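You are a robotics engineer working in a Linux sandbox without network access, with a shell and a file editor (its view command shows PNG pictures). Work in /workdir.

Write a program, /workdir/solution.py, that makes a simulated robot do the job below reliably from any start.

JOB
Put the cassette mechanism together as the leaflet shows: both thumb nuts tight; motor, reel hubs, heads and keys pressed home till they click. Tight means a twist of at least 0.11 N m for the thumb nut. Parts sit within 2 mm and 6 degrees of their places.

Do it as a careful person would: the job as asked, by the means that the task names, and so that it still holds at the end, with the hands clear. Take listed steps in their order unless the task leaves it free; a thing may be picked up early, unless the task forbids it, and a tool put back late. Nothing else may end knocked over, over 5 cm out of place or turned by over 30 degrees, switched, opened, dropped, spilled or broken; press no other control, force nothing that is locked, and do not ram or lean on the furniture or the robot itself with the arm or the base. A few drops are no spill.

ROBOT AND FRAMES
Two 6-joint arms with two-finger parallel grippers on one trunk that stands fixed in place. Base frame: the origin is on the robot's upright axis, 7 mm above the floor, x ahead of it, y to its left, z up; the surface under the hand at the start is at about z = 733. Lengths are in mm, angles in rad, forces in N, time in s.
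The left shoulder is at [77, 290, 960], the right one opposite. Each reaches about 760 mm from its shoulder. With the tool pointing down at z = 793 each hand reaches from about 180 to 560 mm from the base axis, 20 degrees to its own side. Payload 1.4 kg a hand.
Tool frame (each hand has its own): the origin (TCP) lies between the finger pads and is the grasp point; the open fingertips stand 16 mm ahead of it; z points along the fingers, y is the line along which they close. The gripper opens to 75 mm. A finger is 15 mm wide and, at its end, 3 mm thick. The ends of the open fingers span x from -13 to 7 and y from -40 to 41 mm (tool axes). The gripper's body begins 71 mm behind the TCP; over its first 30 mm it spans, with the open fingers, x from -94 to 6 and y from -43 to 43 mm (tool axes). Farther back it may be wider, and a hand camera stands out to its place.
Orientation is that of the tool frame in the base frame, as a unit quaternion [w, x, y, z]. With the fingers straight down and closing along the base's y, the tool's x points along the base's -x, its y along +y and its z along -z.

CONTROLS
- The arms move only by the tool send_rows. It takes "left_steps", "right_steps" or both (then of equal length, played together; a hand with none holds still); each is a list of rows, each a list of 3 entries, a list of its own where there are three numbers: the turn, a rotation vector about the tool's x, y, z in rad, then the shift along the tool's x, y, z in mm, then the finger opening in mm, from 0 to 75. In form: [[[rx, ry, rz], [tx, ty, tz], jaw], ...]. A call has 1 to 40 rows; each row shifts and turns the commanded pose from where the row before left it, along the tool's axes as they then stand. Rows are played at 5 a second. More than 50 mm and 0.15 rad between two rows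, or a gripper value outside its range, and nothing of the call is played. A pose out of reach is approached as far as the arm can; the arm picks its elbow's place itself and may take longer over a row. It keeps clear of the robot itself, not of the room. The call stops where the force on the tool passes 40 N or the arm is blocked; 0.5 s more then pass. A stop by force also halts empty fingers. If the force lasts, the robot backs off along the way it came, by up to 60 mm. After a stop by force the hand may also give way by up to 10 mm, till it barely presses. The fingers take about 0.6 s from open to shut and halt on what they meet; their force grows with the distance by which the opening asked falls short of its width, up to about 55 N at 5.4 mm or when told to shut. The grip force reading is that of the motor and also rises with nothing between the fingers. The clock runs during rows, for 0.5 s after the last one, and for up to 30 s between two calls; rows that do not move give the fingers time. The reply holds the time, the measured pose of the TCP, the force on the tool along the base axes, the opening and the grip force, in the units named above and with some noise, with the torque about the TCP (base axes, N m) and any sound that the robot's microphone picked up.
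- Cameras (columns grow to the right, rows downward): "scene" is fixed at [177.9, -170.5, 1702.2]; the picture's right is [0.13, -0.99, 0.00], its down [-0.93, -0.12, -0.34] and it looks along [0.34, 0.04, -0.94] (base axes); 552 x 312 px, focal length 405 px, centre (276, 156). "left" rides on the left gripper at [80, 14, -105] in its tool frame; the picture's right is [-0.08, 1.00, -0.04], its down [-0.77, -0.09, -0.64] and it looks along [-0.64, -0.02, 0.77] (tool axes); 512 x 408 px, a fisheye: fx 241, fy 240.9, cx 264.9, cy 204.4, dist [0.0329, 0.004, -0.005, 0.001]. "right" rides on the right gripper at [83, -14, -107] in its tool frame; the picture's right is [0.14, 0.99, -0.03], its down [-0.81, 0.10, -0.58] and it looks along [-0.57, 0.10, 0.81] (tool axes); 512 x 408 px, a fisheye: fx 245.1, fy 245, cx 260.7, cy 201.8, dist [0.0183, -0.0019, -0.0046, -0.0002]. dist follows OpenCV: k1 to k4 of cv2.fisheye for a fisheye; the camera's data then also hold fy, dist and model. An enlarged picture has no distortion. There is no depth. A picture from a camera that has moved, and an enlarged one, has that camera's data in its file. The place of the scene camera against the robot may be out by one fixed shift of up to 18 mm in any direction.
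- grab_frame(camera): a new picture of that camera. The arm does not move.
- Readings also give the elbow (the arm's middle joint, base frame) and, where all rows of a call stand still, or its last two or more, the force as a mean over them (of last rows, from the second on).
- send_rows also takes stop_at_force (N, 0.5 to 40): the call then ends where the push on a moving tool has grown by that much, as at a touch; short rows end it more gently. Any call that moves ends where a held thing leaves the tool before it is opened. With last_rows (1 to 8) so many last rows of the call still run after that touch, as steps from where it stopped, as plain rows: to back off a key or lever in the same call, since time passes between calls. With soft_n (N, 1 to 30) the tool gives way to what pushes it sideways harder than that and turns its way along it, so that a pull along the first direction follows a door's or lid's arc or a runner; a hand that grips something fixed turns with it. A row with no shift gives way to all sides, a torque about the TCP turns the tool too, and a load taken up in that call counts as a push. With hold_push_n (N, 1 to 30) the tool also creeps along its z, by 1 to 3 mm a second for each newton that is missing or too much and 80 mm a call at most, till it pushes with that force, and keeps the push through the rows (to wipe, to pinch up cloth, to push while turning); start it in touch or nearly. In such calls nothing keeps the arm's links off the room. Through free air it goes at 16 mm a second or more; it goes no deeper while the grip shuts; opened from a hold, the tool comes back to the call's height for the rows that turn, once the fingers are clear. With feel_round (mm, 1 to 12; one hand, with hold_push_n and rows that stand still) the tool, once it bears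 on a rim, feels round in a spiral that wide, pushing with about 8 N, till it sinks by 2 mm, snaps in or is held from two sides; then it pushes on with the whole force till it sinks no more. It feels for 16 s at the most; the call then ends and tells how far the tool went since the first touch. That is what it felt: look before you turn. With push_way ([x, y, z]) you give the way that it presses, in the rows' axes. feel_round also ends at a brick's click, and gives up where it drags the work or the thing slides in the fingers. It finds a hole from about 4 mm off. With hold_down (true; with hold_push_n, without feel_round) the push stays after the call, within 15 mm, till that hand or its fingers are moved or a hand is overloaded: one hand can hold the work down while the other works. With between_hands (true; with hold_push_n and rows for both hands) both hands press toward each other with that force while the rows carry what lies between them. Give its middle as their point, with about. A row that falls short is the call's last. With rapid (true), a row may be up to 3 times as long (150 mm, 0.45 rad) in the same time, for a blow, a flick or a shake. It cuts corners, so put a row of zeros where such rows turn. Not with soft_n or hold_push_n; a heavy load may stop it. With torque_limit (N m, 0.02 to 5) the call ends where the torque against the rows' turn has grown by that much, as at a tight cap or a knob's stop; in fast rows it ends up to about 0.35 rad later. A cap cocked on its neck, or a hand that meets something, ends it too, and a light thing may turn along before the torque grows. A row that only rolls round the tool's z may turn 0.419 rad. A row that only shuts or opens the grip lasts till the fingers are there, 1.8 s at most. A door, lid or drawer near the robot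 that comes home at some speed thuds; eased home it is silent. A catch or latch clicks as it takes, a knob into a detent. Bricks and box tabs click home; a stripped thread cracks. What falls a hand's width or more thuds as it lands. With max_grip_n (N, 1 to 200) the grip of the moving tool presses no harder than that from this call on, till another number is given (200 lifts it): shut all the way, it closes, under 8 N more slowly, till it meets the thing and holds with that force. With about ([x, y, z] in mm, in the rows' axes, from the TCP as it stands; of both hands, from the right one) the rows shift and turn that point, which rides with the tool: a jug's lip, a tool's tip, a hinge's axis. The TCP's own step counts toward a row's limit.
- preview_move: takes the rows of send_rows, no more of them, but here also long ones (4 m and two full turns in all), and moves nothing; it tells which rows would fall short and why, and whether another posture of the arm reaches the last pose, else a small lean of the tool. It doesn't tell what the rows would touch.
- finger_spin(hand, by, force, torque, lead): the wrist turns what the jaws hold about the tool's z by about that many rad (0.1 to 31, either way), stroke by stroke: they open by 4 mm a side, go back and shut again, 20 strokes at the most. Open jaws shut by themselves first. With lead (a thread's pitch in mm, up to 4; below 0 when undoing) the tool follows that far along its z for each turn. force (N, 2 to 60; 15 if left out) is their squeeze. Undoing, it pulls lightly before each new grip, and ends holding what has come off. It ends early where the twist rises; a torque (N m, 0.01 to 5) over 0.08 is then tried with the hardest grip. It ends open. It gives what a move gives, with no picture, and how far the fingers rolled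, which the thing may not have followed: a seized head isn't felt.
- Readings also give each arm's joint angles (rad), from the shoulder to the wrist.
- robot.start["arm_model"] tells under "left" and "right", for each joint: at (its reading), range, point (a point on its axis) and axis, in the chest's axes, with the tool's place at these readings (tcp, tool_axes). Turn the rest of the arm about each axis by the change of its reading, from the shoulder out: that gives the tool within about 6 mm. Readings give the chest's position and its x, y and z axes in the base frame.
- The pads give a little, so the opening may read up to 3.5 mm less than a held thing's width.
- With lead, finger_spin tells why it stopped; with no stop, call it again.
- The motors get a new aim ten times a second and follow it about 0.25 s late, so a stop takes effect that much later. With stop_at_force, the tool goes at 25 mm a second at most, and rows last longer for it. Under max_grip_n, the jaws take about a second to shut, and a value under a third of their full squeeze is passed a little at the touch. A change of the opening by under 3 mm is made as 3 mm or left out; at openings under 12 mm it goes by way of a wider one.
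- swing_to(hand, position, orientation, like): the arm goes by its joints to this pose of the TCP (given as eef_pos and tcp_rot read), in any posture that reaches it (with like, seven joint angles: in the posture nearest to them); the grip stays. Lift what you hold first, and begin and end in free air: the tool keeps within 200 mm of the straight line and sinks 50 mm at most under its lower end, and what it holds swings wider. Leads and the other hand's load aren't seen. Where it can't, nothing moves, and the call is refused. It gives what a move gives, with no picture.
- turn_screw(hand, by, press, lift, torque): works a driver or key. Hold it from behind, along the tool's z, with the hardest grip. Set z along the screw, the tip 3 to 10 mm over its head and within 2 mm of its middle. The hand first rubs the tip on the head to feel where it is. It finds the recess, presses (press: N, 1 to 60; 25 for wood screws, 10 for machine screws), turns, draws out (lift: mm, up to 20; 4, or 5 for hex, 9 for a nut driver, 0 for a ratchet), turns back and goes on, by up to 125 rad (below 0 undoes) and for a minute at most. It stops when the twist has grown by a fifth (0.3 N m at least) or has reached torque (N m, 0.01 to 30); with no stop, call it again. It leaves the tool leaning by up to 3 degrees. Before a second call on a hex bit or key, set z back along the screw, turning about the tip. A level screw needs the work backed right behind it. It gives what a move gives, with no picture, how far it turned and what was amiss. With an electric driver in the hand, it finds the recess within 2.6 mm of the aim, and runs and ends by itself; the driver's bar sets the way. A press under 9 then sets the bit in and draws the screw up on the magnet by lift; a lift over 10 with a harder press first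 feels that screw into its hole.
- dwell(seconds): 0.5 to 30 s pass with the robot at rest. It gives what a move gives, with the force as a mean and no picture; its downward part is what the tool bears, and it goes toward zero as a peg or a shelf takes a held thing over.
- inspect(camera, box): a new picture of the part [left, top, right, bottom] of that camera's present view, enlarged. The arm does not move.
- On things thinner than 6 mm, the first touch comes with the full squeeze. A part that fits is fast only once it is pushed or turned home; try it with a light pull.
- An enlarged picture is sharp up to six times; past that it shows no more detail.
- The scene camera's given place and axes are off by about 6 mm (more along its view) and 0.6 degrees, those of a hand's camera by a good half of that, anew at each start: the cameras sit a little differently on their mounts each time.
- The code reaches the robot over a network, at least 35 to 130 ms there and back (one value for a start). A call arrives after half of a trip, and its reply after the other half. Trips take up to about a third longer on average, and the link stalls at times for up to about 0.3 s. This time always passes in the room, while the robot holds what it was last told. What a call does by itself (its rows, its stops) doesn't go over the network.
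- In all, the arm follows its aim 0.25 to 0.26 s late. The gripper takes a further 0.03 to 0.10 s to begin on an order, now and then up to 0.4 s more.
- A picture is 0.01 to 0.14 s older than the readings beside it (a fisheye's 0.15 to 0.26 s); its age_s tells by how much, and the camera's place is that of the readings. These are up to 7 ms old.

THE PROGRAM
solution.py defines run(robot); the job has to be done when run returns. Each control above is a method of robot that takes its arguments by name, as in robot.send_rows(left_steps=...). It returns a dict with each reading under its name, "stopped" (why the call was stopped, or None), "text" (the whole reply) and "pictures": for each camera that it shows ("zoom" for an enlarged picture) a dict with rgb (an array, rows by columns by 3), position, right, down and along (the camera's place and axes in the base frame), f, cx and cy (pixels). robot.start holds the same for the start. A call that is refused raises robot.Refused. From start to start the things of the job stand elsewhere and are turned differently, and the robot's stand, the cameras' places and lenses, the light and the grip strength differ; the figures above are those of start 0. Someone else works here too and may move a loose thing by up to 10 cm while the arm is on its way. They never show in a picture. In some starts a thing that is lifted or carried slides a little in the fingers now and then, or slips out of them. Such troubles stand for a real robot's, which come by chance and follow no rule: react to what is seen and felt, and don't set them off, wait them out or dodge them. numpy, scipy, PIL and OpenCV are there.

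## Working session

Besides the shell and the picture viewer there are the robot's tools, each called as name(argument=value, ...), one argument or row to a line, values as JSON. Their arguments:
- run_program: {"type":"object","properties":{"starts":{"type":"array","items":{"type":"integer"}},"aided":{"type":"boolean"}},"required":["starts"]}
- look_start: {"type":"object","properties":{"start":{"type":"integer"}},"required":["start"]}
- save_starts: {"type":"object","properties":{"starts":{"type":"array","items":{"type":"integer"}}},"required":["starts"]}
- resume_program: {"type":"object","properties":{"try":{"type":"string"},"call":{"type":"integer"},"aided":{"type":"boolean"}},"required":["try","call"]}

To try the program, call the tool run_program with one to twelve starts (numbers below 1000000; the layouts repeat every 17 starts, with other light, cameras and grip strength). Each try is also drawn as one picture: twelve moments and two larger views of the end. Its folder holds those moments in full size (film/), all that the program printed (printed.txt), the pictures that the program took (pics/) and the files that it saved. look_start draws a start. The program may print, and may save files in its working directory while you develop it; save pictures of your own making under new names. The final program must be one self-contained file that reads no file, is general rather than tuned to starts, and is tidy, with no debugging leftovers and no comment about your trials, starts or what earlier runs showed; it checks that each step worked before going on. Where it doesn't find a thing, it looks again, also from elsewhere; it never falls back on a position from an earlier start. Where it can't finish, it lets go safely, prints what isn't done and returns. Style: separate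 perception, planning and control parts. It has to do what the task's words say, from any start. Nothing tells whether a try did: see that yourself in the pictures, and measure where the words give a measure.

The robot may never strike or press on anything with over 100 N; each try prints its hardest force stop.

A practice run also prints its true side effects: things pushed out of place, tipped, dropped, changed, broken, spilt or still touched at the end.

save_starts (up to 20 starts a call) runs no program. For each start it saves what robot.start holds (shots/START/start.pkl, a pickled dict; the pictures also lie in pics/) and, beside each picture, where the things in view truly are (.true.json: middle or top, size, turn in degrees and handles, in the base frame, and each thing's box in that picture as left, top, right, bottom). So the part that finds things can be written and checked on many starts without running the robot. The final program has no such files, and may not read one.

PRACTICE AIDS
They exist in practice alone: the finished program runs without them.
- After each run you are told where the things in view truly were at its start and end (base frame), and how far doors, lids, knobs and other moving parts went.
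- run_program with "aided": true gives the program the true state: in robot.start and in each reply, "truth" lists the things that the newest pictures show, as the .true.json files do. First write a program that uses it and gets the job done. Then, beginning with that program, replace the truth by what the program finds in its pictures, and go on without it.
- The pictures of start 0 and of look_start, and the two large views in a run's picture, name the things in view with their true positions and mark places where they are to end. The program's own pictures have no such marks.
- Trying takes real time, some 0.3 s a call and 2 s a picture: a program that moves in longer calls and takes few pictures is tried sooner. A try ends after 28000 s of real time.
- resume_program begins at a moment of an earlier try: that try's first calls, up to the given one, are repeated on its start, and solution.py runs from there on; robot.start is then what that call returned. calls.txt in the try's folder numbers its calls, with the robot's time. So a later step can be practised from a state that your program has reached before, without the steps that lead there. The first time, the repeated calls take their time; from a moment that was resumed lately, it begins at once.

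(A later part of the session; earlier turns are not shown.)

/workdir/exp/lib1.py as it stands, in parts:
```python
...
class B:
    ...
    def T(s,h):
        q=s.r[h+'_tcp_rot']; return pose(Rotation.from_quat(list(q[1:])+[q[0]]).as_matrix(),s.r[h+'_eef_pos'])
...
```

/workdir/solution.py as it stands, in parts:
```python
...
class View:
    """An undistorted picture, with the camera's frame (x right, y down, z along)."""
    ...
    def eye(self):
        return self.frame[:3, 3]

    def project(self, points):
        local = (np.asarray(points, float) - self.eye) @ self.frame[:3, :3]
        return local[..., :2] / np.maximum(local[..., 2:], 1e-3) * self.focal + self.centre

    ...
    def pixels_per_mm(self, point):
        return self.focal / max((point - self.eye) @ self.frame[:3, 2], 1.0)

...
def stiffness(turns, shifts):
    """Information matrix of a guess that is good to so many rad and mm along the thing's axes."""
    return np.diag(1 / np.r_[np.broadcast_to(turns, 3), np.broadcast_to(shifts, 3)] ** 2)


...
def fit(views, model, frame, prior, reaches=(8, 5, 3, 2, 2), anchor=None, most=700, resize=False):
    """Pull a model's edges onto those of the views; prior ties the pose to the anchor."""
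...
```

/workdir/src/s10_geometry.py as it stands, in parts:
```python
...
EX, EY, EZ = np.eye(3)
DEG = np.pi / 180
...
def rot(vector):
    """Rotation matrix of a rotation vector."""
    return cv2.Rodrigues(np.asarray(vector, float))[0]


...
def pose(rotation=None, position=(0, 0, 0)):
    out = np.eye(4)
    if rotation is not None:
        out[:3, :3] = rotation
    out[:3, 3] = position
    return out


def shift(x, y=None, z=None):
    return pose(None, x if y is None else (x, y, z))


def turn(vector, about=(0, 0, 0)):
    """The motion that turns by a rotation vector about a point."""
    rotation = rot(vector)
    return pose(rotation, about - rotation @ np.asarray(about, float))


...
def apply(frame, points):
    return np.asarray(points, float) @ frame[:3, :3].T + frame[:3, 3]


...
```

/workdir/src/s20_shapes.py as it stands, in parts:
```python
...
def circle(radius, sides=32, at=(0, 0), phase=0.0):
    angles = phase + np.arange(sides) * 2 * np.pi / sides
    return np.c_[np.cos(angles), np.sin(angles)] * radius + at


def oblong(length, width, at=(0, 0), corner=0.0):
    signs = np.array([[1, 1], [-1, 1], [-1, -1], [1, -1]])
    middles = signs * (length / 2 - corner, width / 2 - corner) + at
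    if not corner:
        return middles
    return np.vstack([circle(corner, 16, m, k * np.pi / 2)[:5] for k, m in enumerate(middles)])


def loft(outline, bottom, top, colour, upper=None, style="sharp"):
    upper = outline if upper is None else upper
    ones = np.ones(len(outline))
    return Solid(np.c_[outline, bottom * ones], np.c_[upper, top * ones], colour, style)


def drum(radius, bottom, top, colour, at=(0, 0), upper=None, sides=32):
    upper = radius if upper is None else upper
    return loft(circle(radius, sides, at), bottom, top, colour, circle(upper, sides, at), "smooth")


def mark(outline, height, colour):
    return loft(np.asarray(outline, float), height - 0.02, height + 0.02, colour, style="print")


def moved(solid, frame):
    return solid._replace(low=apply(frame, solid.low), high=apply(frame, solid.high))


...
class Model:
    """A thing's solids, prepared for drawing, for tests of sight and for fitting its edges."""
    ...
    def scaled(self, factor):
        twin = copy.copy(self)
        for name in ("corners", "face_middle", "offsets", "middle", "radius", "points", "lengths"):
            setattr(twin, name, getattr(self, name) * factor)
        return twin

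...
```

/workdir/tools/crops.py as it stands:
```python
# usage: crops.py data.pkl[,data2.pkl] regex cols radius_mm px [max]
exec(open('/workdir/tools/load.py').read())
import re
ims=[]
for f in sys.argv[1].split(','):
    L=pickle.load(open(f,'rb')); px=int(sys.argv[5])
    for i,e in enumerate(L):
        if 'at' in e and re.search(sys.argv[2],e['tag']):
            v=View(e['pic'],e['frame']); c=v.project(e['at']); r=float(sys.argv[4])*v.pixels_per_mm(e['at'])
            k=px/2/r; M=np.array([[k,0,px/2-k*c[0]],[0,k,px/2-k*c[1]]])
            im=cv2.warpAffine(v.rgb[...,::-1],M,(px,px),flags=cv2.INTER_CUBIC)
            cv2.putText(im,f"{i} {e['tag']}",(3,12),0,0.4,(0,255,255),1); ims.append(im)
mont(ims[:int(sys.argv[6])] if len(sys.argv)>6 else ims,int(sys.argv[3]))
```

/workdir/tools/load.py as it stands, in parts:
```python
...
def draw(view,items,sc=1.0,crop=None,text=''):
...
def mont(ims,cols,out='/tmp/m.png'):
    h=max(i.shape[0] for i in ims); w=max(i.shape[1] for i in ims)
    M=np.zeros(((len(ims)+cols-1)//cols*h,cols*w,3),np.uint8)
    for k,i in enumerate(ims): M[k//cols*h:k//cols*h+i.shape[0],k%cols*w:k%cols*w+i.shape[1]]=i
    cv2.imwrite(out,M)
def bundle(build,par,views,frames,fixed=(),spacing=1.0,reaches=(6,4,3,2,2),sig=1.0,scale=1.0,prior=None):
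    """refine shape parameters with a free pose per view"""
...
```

View /tmp/m.png

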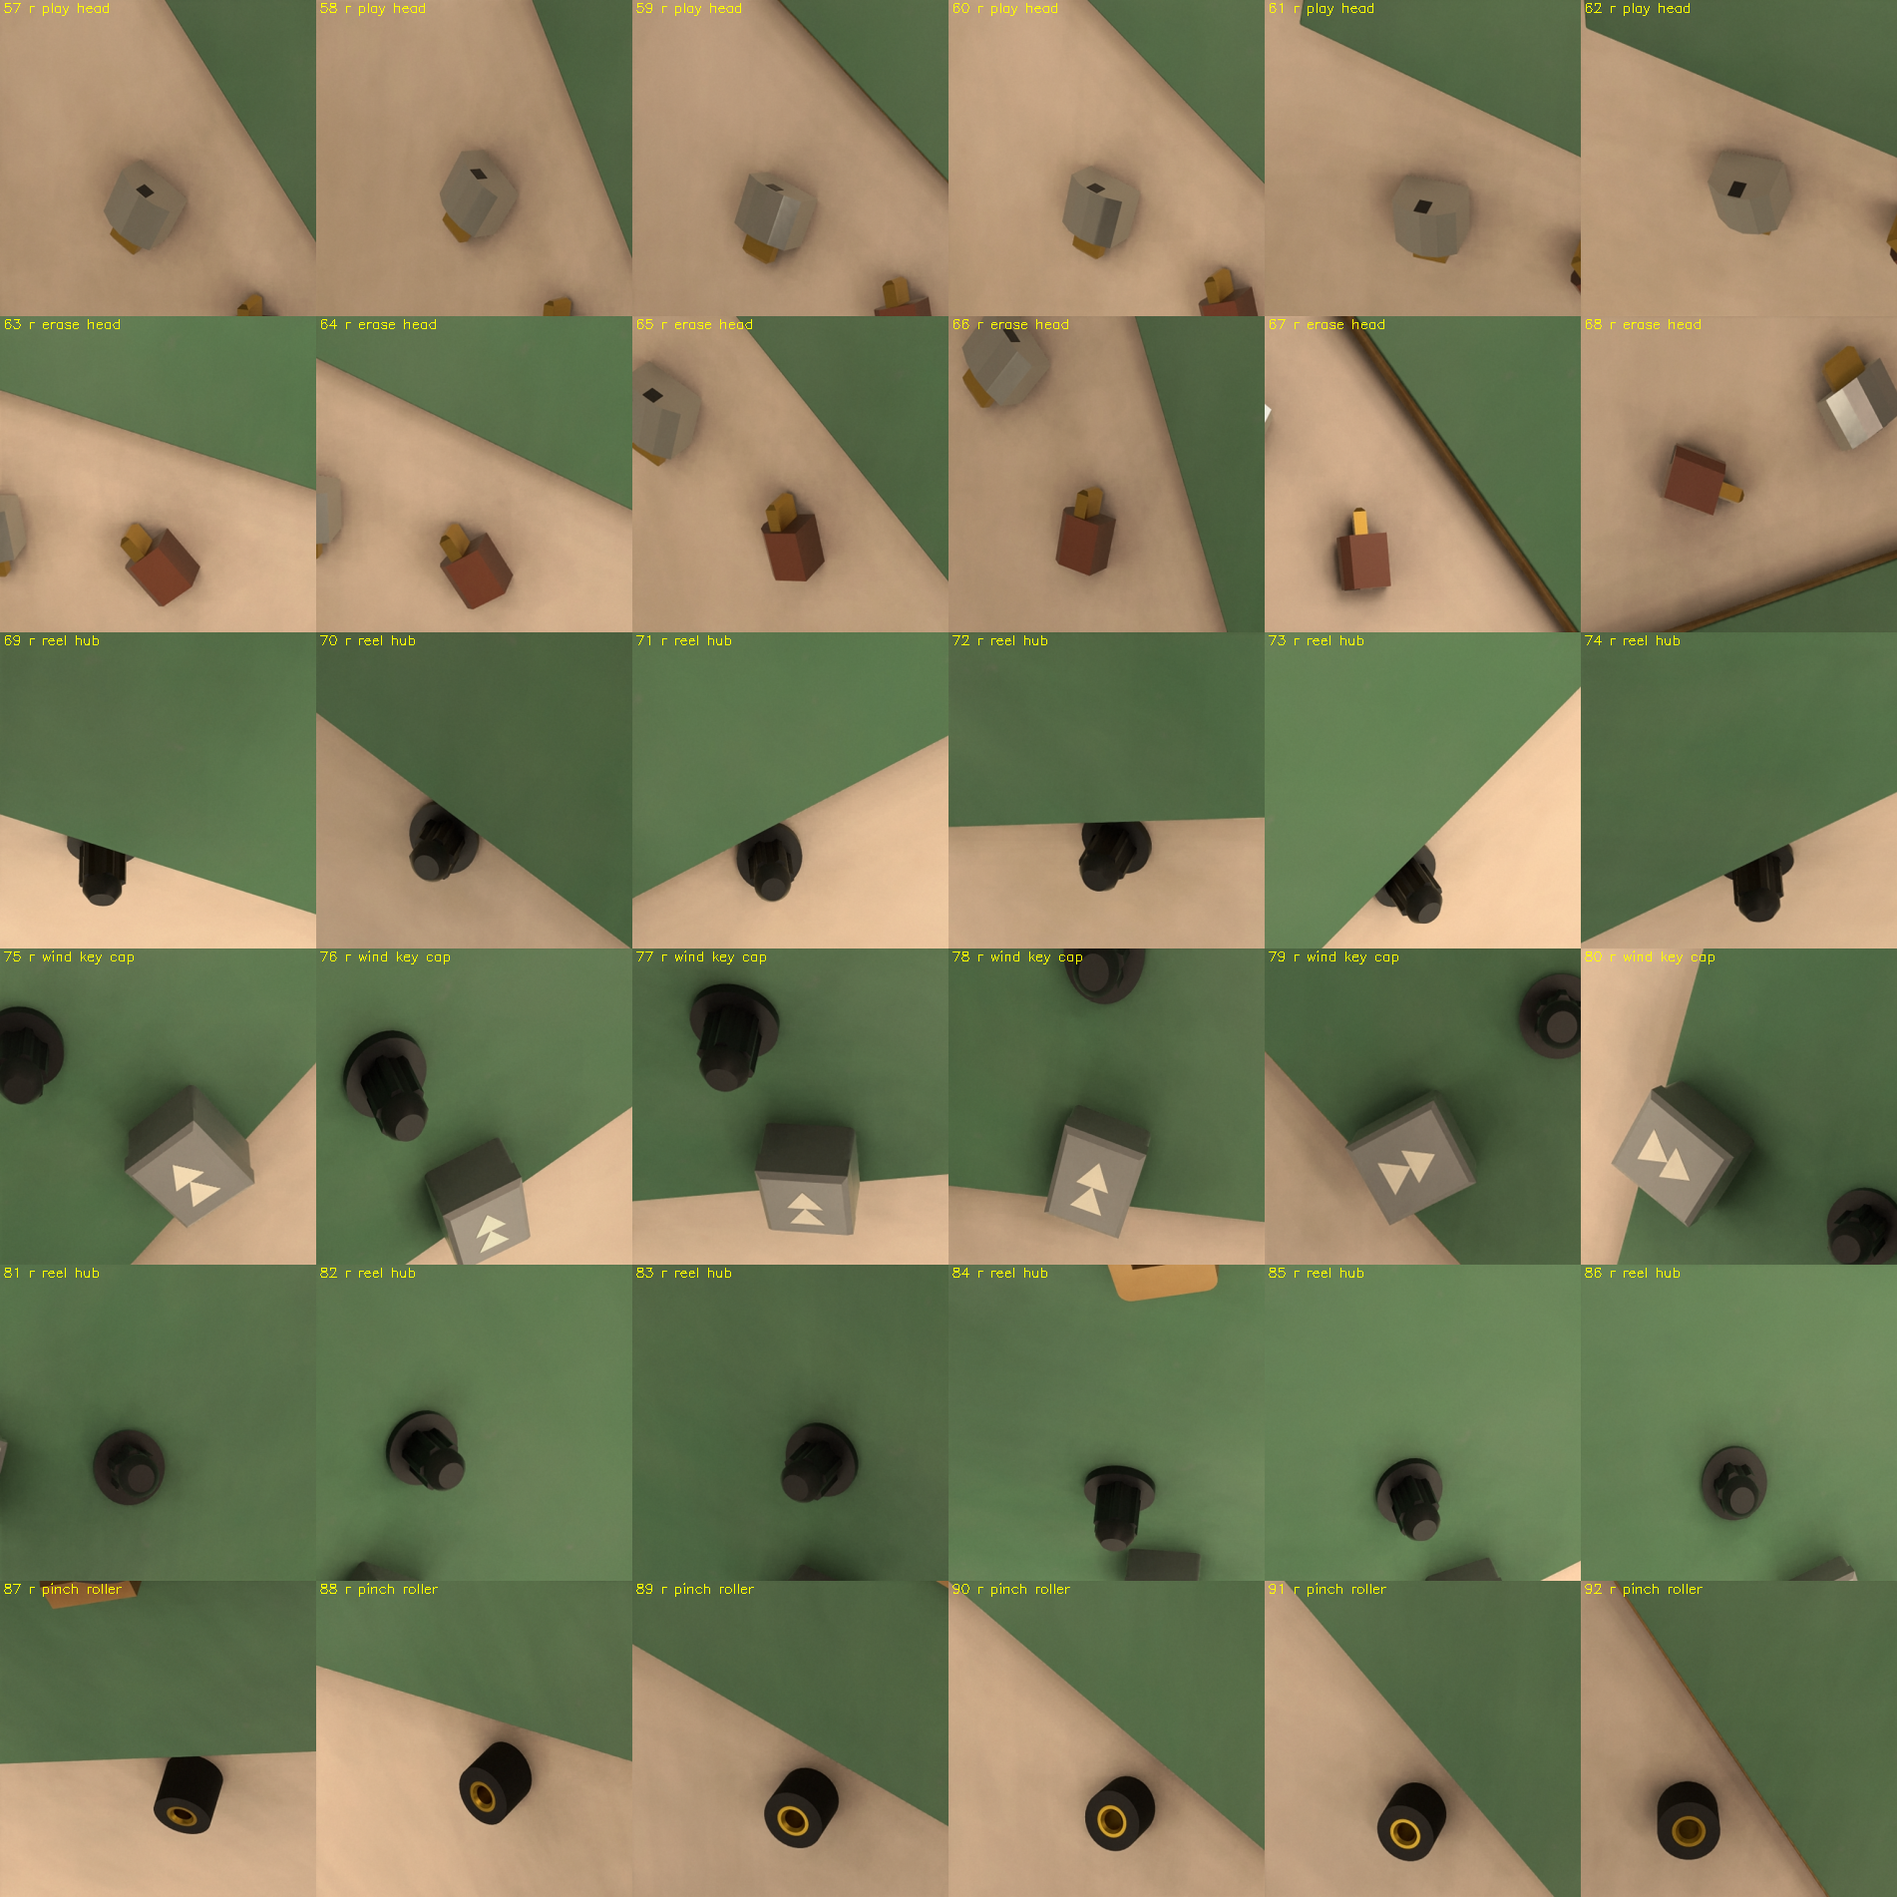

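```bash
cd /workdir && cat > exp/parts.py <<'E'
exec(open('/workdir/tools/load.py').read())
def teeth(n,root,tip,w0,w1,h,colour):
    tooth=loft(np.array([[tip,-w1/2],[tip,w1/2],[root-.3,w0/2],[root-.3,-w0/2]]),0,h,colour)
    return [drum(root,0,h,colour,sides=2*n)]+[moved(tooth,turn(2*np.pi*k/n*EZ)) for k in range(n)]
def gear(n):
    def b(root,tip,w0,w1,h,hub,top,hole):
        return teeth(n,root,tip,w0,w1,h,'w')+[drum(hub,h,top,'w'),mark(circle(hole,24),top,'k')]
    return b
def nut(root,tip,w0,w1,top,hole): return teeth(20,root,tip,w0,w1,top,'w')+[mark(circle(hole,24),top,'k')]
def fly(r,h,hub,top,hole): return [drum(r,0,h,'s',sides=64),drum(hub,h,top,'s'),mark(circle(hole,24),top,'k')]
def motor(r,h,r2,h2,ro,rs,hs,rp,top): return [drum(r,0,h,'s',sides=48),drum(r,h,h2,'s',upper=r2,sides=48),mark(circle(ro,48),h2,'o'),drum(rs,h2,hs,'b'),drum(rp,hs,top,'b')]
def hub(rf,hf,r,h,rt,top,rs,ws,hs):
    sp=loft(oblong(2*rs,ws),hf,hs,'k')
    return [drum(rf,0,hf,'k'),drum(r,hf,h,'k'),drum(r,h,top,'k',upper=rt)]+[moved(sp,turn(k*np.pi/3*EZ)) for k in range(3)]
def roller(r,h,rb,top,hole): return [drum(r,0,h,'k'),drum(rb,h,top,'b'),mark(circle(hole,24),top,'k')]
def tri(x0,x1,w): return [[x1,0],[x0,w/2],[x0,-w/2]]
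def keyb(a,b,h,ca,cb,ta,tb,top): return [loft(oblong(a,b),0,h,'c'),loft(oblong(ca,cb),h,top,'c',oblong(ta,tb))]
def wind(x0,x1,x2,x3,w,**k): return keyb(**k)+[mark(tri(x0,x1,w),k['top'],'w'),mark(tri(x2,x3,w),k['top'],'w')]
def play(x0,x1,w,**k): return keyb(**k)+[mark(tri(x0,x1,w),k['top'],'w')]
def rec(r,**k): return keyb(**k)+[mark(circle(r,24),k['top'],'w')]
def head(w,yb,y1,x2,y2,y3,top,bl,bw,bd,bc,el,ew,mw,m0,m1):
    o=np.array([[-w,-yb],[w,-yb],[w,y1],[x2,y2],[0,y3],[-x2,y2],[-w,y1]])
    return [loft(o,0,top,'s'),loft(oblong(bl,bw),-bc,0,'b'),loft(oblong(el,ew),-bd,-bc,'b',oblong(bl,bw)),mark(oblong(mw,m1-m0,(0,(m0+m1)/2)),top,'k')]
KB=dict(a=21,b=19,h=11,ca=22,cb=20,ta=19,tb=17,top=14)
G=dict(w0=1.7,w1=1.5,h=4,hub=5.5,top=13,hole=2.2)
H=dict(yb=5,y1=3,y2=5.8,y3=7,top=12,bl=7.9,bw=2.8,bd=6,bc=4.5,el=6,ew=1.4,mw=3,m0=3,m1=6)
P={'reel gear':(gear(32),dict(root=16.6,tip=17.6,**G),32),'cam gear':(gear(26),dict(root=13.6,tip=14.6,**G),26),'idler gear':(gear(18),dict(root=8.6,tip=9.6,**G),18),
 'thumb nut':(nut,dict(root=8.7,tip=9.6,w0=1.5,w1=1.3,top=12,hole=2.6),20),'flywheel':(fly,dict(r=27,h=6,hub=5,top=13,hole=2.2),0),
 'drive motor':(motor,dict(r=15,h=20.5,r2=14,h2=22,ro=13,rs=3.5,hs=27,rp=4.5,top=29),0),
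 'reel hub':(hub,dict(rf=8.5,hf=2,r=4.6,h=12.5,rt=3,top=15,rs=5.4,ws=1.4,hs=11),6),'pinch roller':(roller,dict(r=6.8,h=10.5,rb=3.2,top=11,hole=2.2),0),
 'wind key cap':(wind,dict(x0=-5,x1=0,x2=0,x3=5,w=7,**KB),1),'play key cap':(play,dict(x0=-3,x1=4,w=8,**KB),1),'record key cap':(rec,dict(r=4,**KB),2),
 'play head':(head,dict(w=7.5,x2=4.5,**H),1),'erase head':(head,dict(w=5,x2=3,**H),1)}
def starts(name,M,c,sym):
    R0=[np.eye(3)] if 'head' not in name else [rot(np.pi/2*EX),rot(np.pi/2*EY),rot(-np.pi/2*EY),rot(np.pi*EX)]
    yaws=[0] if sym==0 else np.arange(0,360/sym,min(10,120/sym))
    return [pose(rot(y*DEG*EZ)@R,c)@shift(-M.middle) for R in R0 for y in yaws]
if __name__=='__main__':
    import re
    D=[]
    for s in (12,6):
        L=pickle.load(open(f'data/009_start{s}.pkl','rb'))
        D+=[(e,L[0]['cal']['scale'],s) for e in L if 'at' in e and e['tag']!='chassis' and re.search(sys.argv[1],e['tag'])]
        del L
    ims=[]
    for name,(b,par,sym) in P.items():
        if not re.search(sys.argv[1],name): continue
        M=Model(b(**par),.6); V=[];F=[];S=[];E=[]
        for e,s,st in D:
            if e['tag']!=name: continue
            v=View(e['pic'],e['frame']); m=M.scaled(s)
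            em=EdgeMap(v,e['at'],.8)
            fs=[fit([v],m,T@shift(0,0,0),stiffness(.05,10),(10,7,5,3,2,2)) for _,T in em.best(m,starts(name,m,e['at'],sym),36,3)]
            f=max(fs,key=lambda f:f.support); v._slopes={}
            E.append((st,int(f.support*100),np.round(apply(f.frame,m.middle)-e['at']).astype(int).tolist()))
            if f.support>.25: V.append(v);F.append(f.frame);S.append(s)
        print(name,E[::3])
        if not V: continue
        fixed=('top',) if 'head' not in name else ('w','yb')
        if name=='flywheel': fixed=('r',)
        if 'gear' in name or 'nut' in name: fixed=('tip',)
        if 'key' in name: fixed=('ca',)
        if 'hub' in name: fixed=('rf',)
        if 'motor' in name: fixed=('r',)
        par,F=bundle(b,par,V,F,fixed,.5,(8,6,4,3,2,2),1.,S)
        M=Model(b(**par),.3)
        sup=[fit([v],M.scaled(s),T,stiffness(.05,10),(2,)).support for v,T,s in zip(V,F,S)]
        print('  support',np.round(sup,2))
        for k in np.linspace(0,len(V)-1,3).astype(int):
            m=M.scaled(S[k]); sc=300/(2.1*m.radius*V[k].pixels_per_mm(F[k][:3,3]))
            ims.append(draw(V[k],[(m,F[k])],sc,(V[k].project(apply(F[k],m.middle)),300),name))
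    mont(ims,6)
E
time python3 exp/parts.py 'gear|nut|fly|motor'
```

```text
reel gear [(12, 51, [-5, -8, 0]), (12, 31, [-7, -13, -3]), (12, 45, [-2, -4, 1]), (12, 49, [-4, -9, 2]), (6, 53, [-2, 0, -2]), (6, 51, [-2, 2, -2]), (6, 54, [0, 3, -3]), (6, 52, [-6, 4, -2])]
root=16.68, w0=1.29, w1=1.63, h=3.35, hub=5.39, top=12.82, hole=2.13
  support [0.61 0.58 0.57 0.38 0.35 0.36 0.52 0.57 0.61 0.57 0.56 0.53 0.58 0.54 0.55 0.58 0.57 0.58 0.6  0.54 0.56 0.58 0.56 0.59]
cam gear [(12, 48, [-4, -11, 0]), (12, 56, [-9, -13, 0]), (6, 51, [-4, 0, 0]), (6, 50, [-2, 3, -2])]
root=13.70, w0=1.87, w1=1.29, h=3.33, hub=5.37, top=12.75, hole=2.12
  support [0.55 0.56 0.57 0.64 0.58 0.57 0.59 0.6  0.6  0.6  0.58 0.56]
idler gear [(12, 61, [-8, -8, 3]), (12, 59, [-11, -7, 2]), (6, 58, [3, 3, -3]), (6, 59, [-2, 2, -2])]
root=8.75, w0=1.87, w1=0.96, h=3.36, hub=5.28, top=12.67, hole=2.08
  support [0.89 0.9  0.88 0.9  0.9  0.9  0.91 0.89 0.88 0.89 0.89 0.88]
thumb nut [(12, 47, [-19, -16, -3]), (12, 59, [-14, -16, 5]), (12, 52, [-4, -7, -4]), (12, 65, [-9, -10, 5]), (6, 77, [-3, 2, 0]), (6, 69, [-4, 2, 1]), (6, 53, [0, 0, -2]), (6, 60, [-4, -2, -3])]
root=8.72, w0=1.80, w1=0.87, top=11.20, hole=2.74
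  support [0.73 0.47 0.67 0.79 0.78 0.79 0.53 0.77 0.77 0.78 0.76 0.74 0.89 0.8  0.88 0.81 0.87 0.86 0.69 0.69 0.69 0.71 0.69 0.76]
flywheel [(12, 76, [-10, -3, -1]), (12, 72, [-10, -4, -1]), (6, 60, [-2, 4, -4]), (6, 25, [-11, -6, -2])]
h=5.92, hub=5.51, top=13.11, hole=2.14
  support [0.88 0.83 0.82 0.8  0.81 0.81 0.91 0.75 0.38 0.27 0.41 0.39]
drive motor [(12, 74, [-13, -6, 0]), (12, 66, [-14, -6, 6]), (6, 26, [-1, 1, -1]), (6, 16, [-5, 10, 0])]
h=19.78(±0.14), r2=14.00, h2=22.86, ro=12.99, rs=4.55, hs=27.85, rp=4.56, top=27.85(±1.00)
  support [0.92 0.93 0.92 0.67 0.97 0.97 0.35]
real	0m13.863s
user	0m12.965s
sys	0m0.785s
```

View /tmp/m.png

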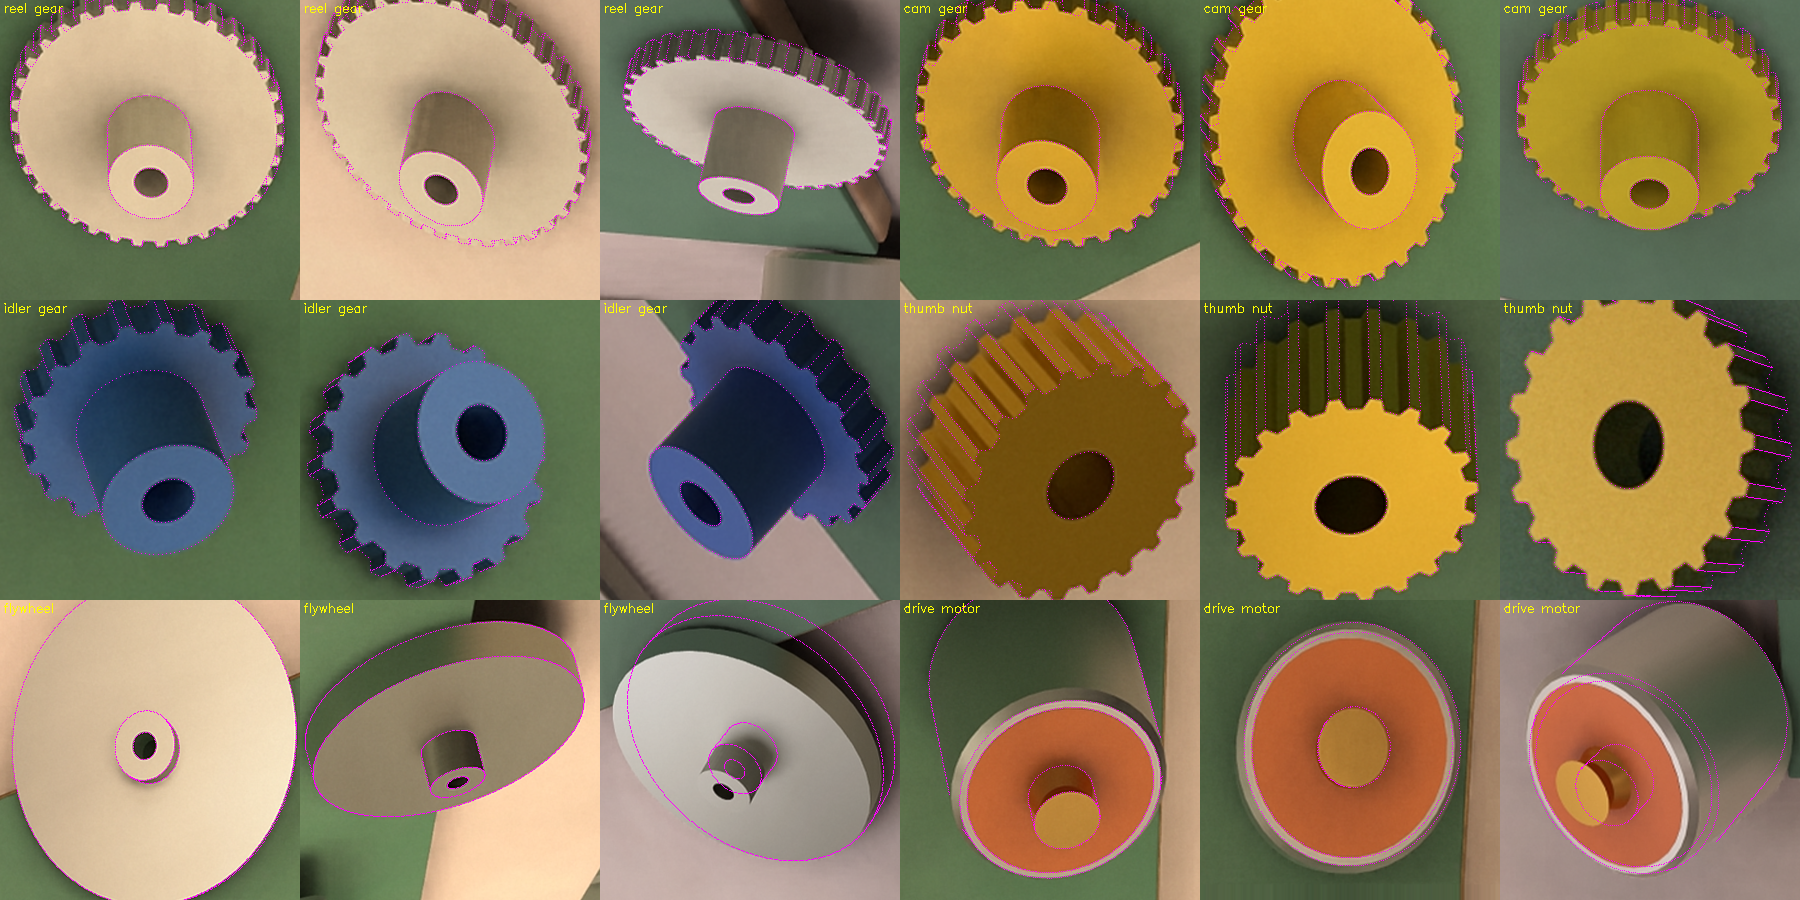

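```bash
cd /workdir && sed -i "s/gear(32),dict(root=16.6,tip=17.6,\*\*G),32/gear(34),dict(root=16.8,tip=17.7,**G),34/; s/gear(26),dict(root=13.6,tip=14.6,\*\*G),26/gear(28),dict(root=13.8,tip=14.7,**G),28/; s/root=8.6,tip=9.6,\*\*G/root=8.8,tip=9.7,**G/; s/G=dict(w0=1.7,w1=1.5,h=4/G=dict(w0=1.9,w1=1,h=3.4/; s/hs=27,rp=4.5,top=29/hs=27.6,rp=4.5,top=28.5/; s/h=20.5,r2=14,h2=22,ro=13,rs=3.5/h=21.5,r2=14,h2=23,ro=13,rs=4.5/" exp/parts.py && python3 exp/parts.py 'gear|motor' && python3 exp/parts.py 'hub|roller|key|head'
```

```text
reel gear [(12, 88, [-5, -9, -1]), (12, 38, [-6, -12, -3]), (12, 80, [-2, -5, 1]), (12, 83, [-3, -8, 1]), (6, 82, [0, 1, -3]), (6, 83, [-1, 2, -4]), (6, 88, [-1, 3, -4]), (6, 83, [-3, 3, -4])]
root=16.80, w0=2.04, w1=0.99, h=3.44, hub=5.43, top=12.96, hole=2.14
  support [0.9  0.86 0.87 0.47 0.57 0.83 0.82 0.84 0.83 0.84 0.77 0.78 0.84 0.83 0.81 0.84 0.87 0.87 0.91 0.89 0.87 0.85 0.85 0.85]
cam gear [(12, 85, [-4, -11, 0]), (12, 86, [-7, -12, -1]), (6, 87, [-4, 0, -1]), (6, 89, [-2, 2, -2])]
root=13.81, w0=2.05, w1=0.96, h=3.40, hub=5.41, top=12.89, hole=2.14
  support [0.88 0.87 0.87 0.89 0.9  0.92 0.9  0.93 0.92 0.92 0.89 0.9 ]
idler gear [(12, 79, [-8, -9, 3]), (12, 78, [-11, -9, 5]), (6, 80, [3, 4, -2]), (6, 78, [-3, 3, -1])]
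root=8.84, w0=2.00, w1=0.96, h=3.38, hub=5.34, top=12.78, hole=2.10
  support [0.89 0.9  0.88 0.91 0.9  0.91 0.91 0.89 0.88 0.89 0.89 0.88]
drive motor [(12, 88, [-13, -6, -2]), (12, 67, [-14, -6, 6]), (6, 26, [-1, -1, -1]), (6, 19, [-6, 10, 0])]
h=21.36(±0.15), r2=13.99, h2=22.87, ro=13.00, rs=4.54, hs=27.86, rp=4.56, top=27.86
  support [0.92 0.93 0.93 0.68 0.65 0.97 0.3 ]
reel hub [(12, 52, [-19, -15, 0]), (12, 64, [-18, -14, 0]), (12, 68, [-15, -13, -1]), (12, 82, [-17, -12, -1]), (6, 52, [-3, -5, -2]), (6, 70, [-1, -3, -8]), (6, 78, [0, 0, -5]), (6, 68, [0, 1, -4])]
hf=1.97, r=4.64, h=12.72, rt=3.01, top=14.98, rs=5.49, ws=1.47, hs=10.92
  support [0.53 0.65 0.65 0.67 0.59 0.5  0.69 0.81 0.82 0.84 0.85 0.82 0.48 0.45 0.73 0.7  0.4  0.69 0.78 0.65 0.64 0.7  0.68 0.71]
pinch roller [(12, 75, [-17, -10, 2]), (12, 72, [-15, -12, 4]), (6, 79, [-1, -3, -1]), (6, 64, [-2, 0, 1])]
r=6.97, h=10.95, rb=3.72, hole=2.88
  support [0.91 0.97 0.98 0.98 0.98 0.98 0.96 0.96 0.96 0.96 0.96 0.97]
wind key cap [(12, 50, [-16, -9, 3]), (12, 54, [-17, -12, 3]), (6, 52, [0, -5, 2]), (6, 61, [-3, -4, -4])]
x0=-6.07, x1=0.01, x2=-0.08, x3=6.02, w=8.17, a=21.95, b=20.01, h=12.80, cb=20.01(±0.07), ta=19.58, tb=17.60, top=14.07
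  support [0.75 0.84 0.83 0.76 0.75 0.73 0.7  0.84 0.73 0.78 0.79 0.8 ]
play key cap [(6, 47, [-3, 1, 1]), (6, 59, [-3, -1, -2])]
x0=-3.64, x1=4.62, w=9.23, a=21.05, b=19.37, h=13.20, cb=19.90, ta=19.60, tb=17.48, top=14.44
  support [0.73 0.74 0.74 0.82 0.79 0.78]
record key cap [(12, 78, [-13, -5, 0]), (12, 68, [-14, -8, 6]), (6, 61, [-6, -1, -4]), (6, 61, [-5, -5, 0])]
r=4.02, a=21.81, b=19.99, h=12.76, cb=19.92(±0.07), ta=19.58, tb=17.55, top=14.03
  support [0.93 0.96 0.94 0.95 0.93 0.9  0.85 0.82 0.8  0.81 0.84 0.84]
play head [(12, 50, [-21, -6, 4]), (12, 53, [-21, -6, 4]), (6, 40, [-2, -3, -8]), (6, 58, [-1, -2, -7])]
x2=3.73, y1=3.50, y2=5.75, y3=6.43, top=12.12, bl=7.69, bw=3.46, bd=6.26, bc=5.28, el=6.21(±0.07), ew=1.18, mw=3.13, m0=1.91, m1=5.94
  support [0.66 0.64 0.69 0.68 0.63 0.64 0.43 0.55 0.55 0.56 0.54 0.46]
erase head [(12, 51, [-21, -8, 3]), (12, 55, [-17, -12, 2]), (6, 59, [-2, -2, -4]), (6, 55, [2, 5, -6])]
x2=2.45, y1=4.05, y2=6.33, y3=6.98, top=12.04, bl=8.05, bw=1.09, bd=6.15, bc=5.60, el=7.99(±0.28), ew=-0.20(±0.12), mw=3.44(±0.13), m0=2.18, m1=6.70
  support [0.79 0.78 0.74 0.62 0.64 0.8  0.68 0.66 0.67 0.7  0.66 0.65]
```

View /tmp/m.png

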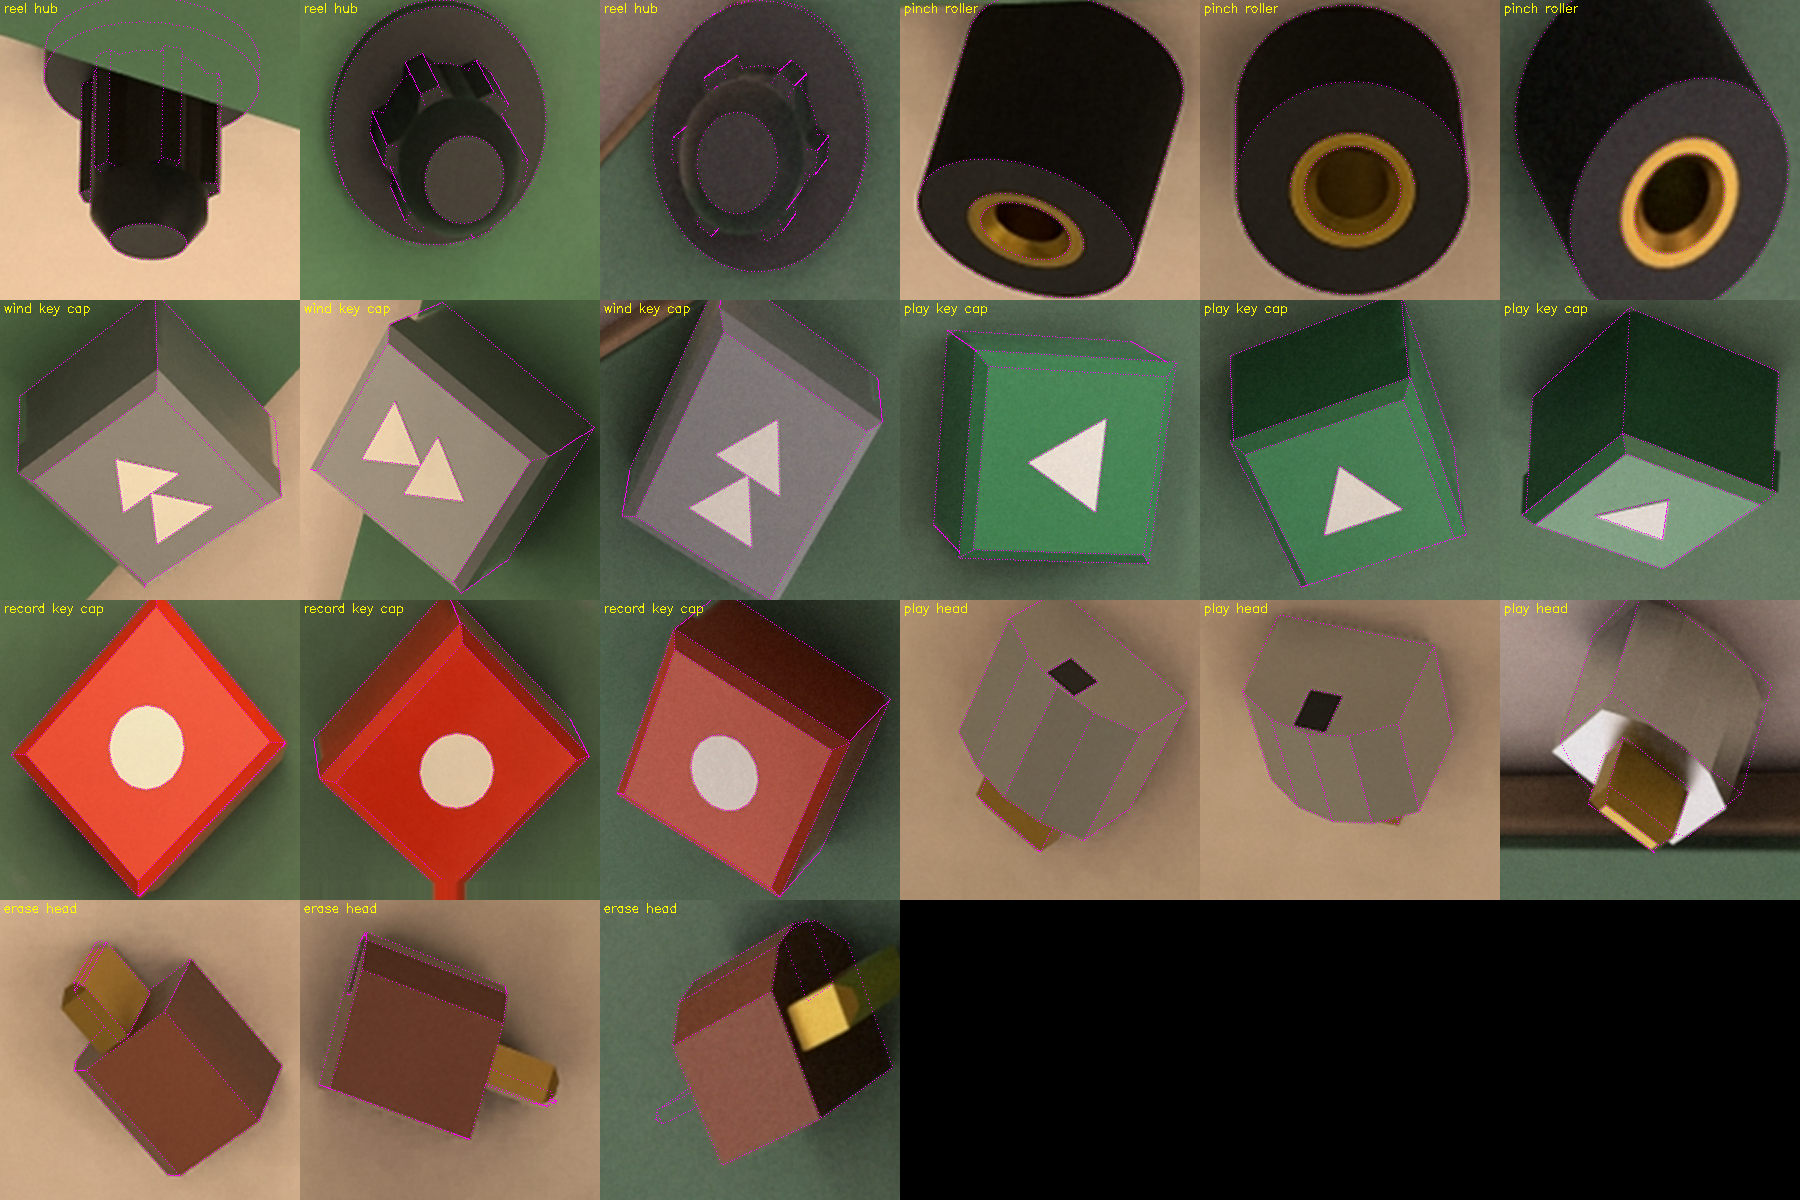

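```bash
cd /workdir && python3 - <<'E'
s=open('exp/parts.py').read()
s=s.replace("def keyb(a,b,h,ca,cb,ta,tb,top): return [loft(oblong(a,b),0,h,'c'),","def keyb(a,b,h0,h,ca,cb,ta,tb,top): return [loft(oblong(a,b),0,h0,'c'),loft(oblong(ca,cb),h0,h,'c'),")
s=s.replace("KB=dict(a=21,b=19,h=11,ca=22,cb=20,ta=19,tb=17,top=14)","KB=dict(a=22,b=18.8,h0=8.5,h=12.8,ca=22,cb=20,ta=19.6,tb=17.6,top=14)")
s=s.replace("H=dict(yb=5,y1=3,y2=5.8,y3=7,top=12,bl=7.9,bw=2.8,bd=6,bc=4.5,el=6,ew=1.4,mw=3,m0=3,m1=6)","H=dict(yb=6,y1=3,y2=5.3,y3=6,top=12,bl=8,bw=3,bd=6,bc=4.8,el=6.4,ew=1.4,mw=3,m0=1.5,m1=5.5)")
s=s.replace("x2=4.5,**H","x2=3.75,**H").replace("x2=3,**H","x2=2.5,**H").replace("x0=-5,x1=0,x2=0,x3=5,w=7","x0=-6,x1=0,x2=0,x3=6,w=8").replace("x0=-3,x1=4,w=8","x0=-3.5,x1=4.5,w=9").replace("fixed=('ca',)","fixed=('ca','a')")
open('exp/parts.py','w').write(s)
E
python3 exp/parts.py 'key|head'; cp /tmp/m.png /tmp/m1.png; python3 tools/crops.py data/009_start12.pkl,data/009_start6.pkl 'deck' 4 75 450 8
```

```text
wind key cap [(12, 67, [-14, -13, -1]), (12, 83, [-15, -13, -2]), (6, 66, [-1, -2, -4]), (6, 71, [-1, -2, -6])]
x0=-6.08, x1=0.01, x2=-0.09, x3=6.03, w=8.19, b=19.97, h0=8.50, h=12.83, cb=20.08, ta=19.61, tb=17.65, top=14.14
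  support [0.75 0.84 0.83 0.76 0.75 0.73 0.7  0.84 0.73 0.78 0.79 0.8 ]
play key cap [(6, 63, [0, -1, -7]), (6, 80, [0, 0, -7])]
x0=-3.70, x1=4.58, w=9.36, b=19.60, h0=8.63(±0.06), h=13.09(±0.08), cb=20.22, ta=19.61, tb=17.78, top=14.31
  support [0.61 0.63 0.67 0.84 0.71 0.67]
record key cap [(12, 93, [-13, -5, -2]), (12, 95, [-13, -6, -1]), (6, 76, [0, -3, -8]), (6, 70, [-1, -2, -9])]
r=4.05, b=20.13, h0=8.69(±1.00), h=12.83, cb=20.11, ta=19.71, tb=17.69, top=14.09
  support [0.95 0.95 0.93 0.92 0.9  0.86 0.82 0.8  0.74 0.75 0.8  0.8 ]
play head [(12, 66, [-22, -8, 0]), (12, 70, [-22, -8, 0]), (6, 65, [-2, -3, -8]), (6, 68, [-1, -2, -7])]
x2=3.74, y1=2.98, y2=5.29, y3=5.99, top=12.00, bl=7.96, bw=3.04, bd=5.94, bc=5.07, el=6.19, ew=1.23, mw=3.13, m0=1.26, m1=5.38
  support [0.68 0.65 0.73 0.69 0.67 0.68 0.68 0.74 0.78 0.67 0.78 0.69]
erase head [(12, 89, [-21, -9, 0]), (12, 89, [-22, -9, 0]), (6, 82, [1, -2, -7]), (6, 75, [0, 1, -7])]
x2=2.46, y1=3.04, y2=5.32, y3=5.97, top=12.04, bl=8.06, bw=3.10, bd=5.98, bc=5.08, el=6.19, ew=1.18, mw=4.50(±0.52), m0=1.30(±0.16), m1=5.41(±0.13)
  support [0.87 0.88 0.86 0.87 0.85 0.87 0.83 0.8  0.81 0.77 0.77 0.81]
```

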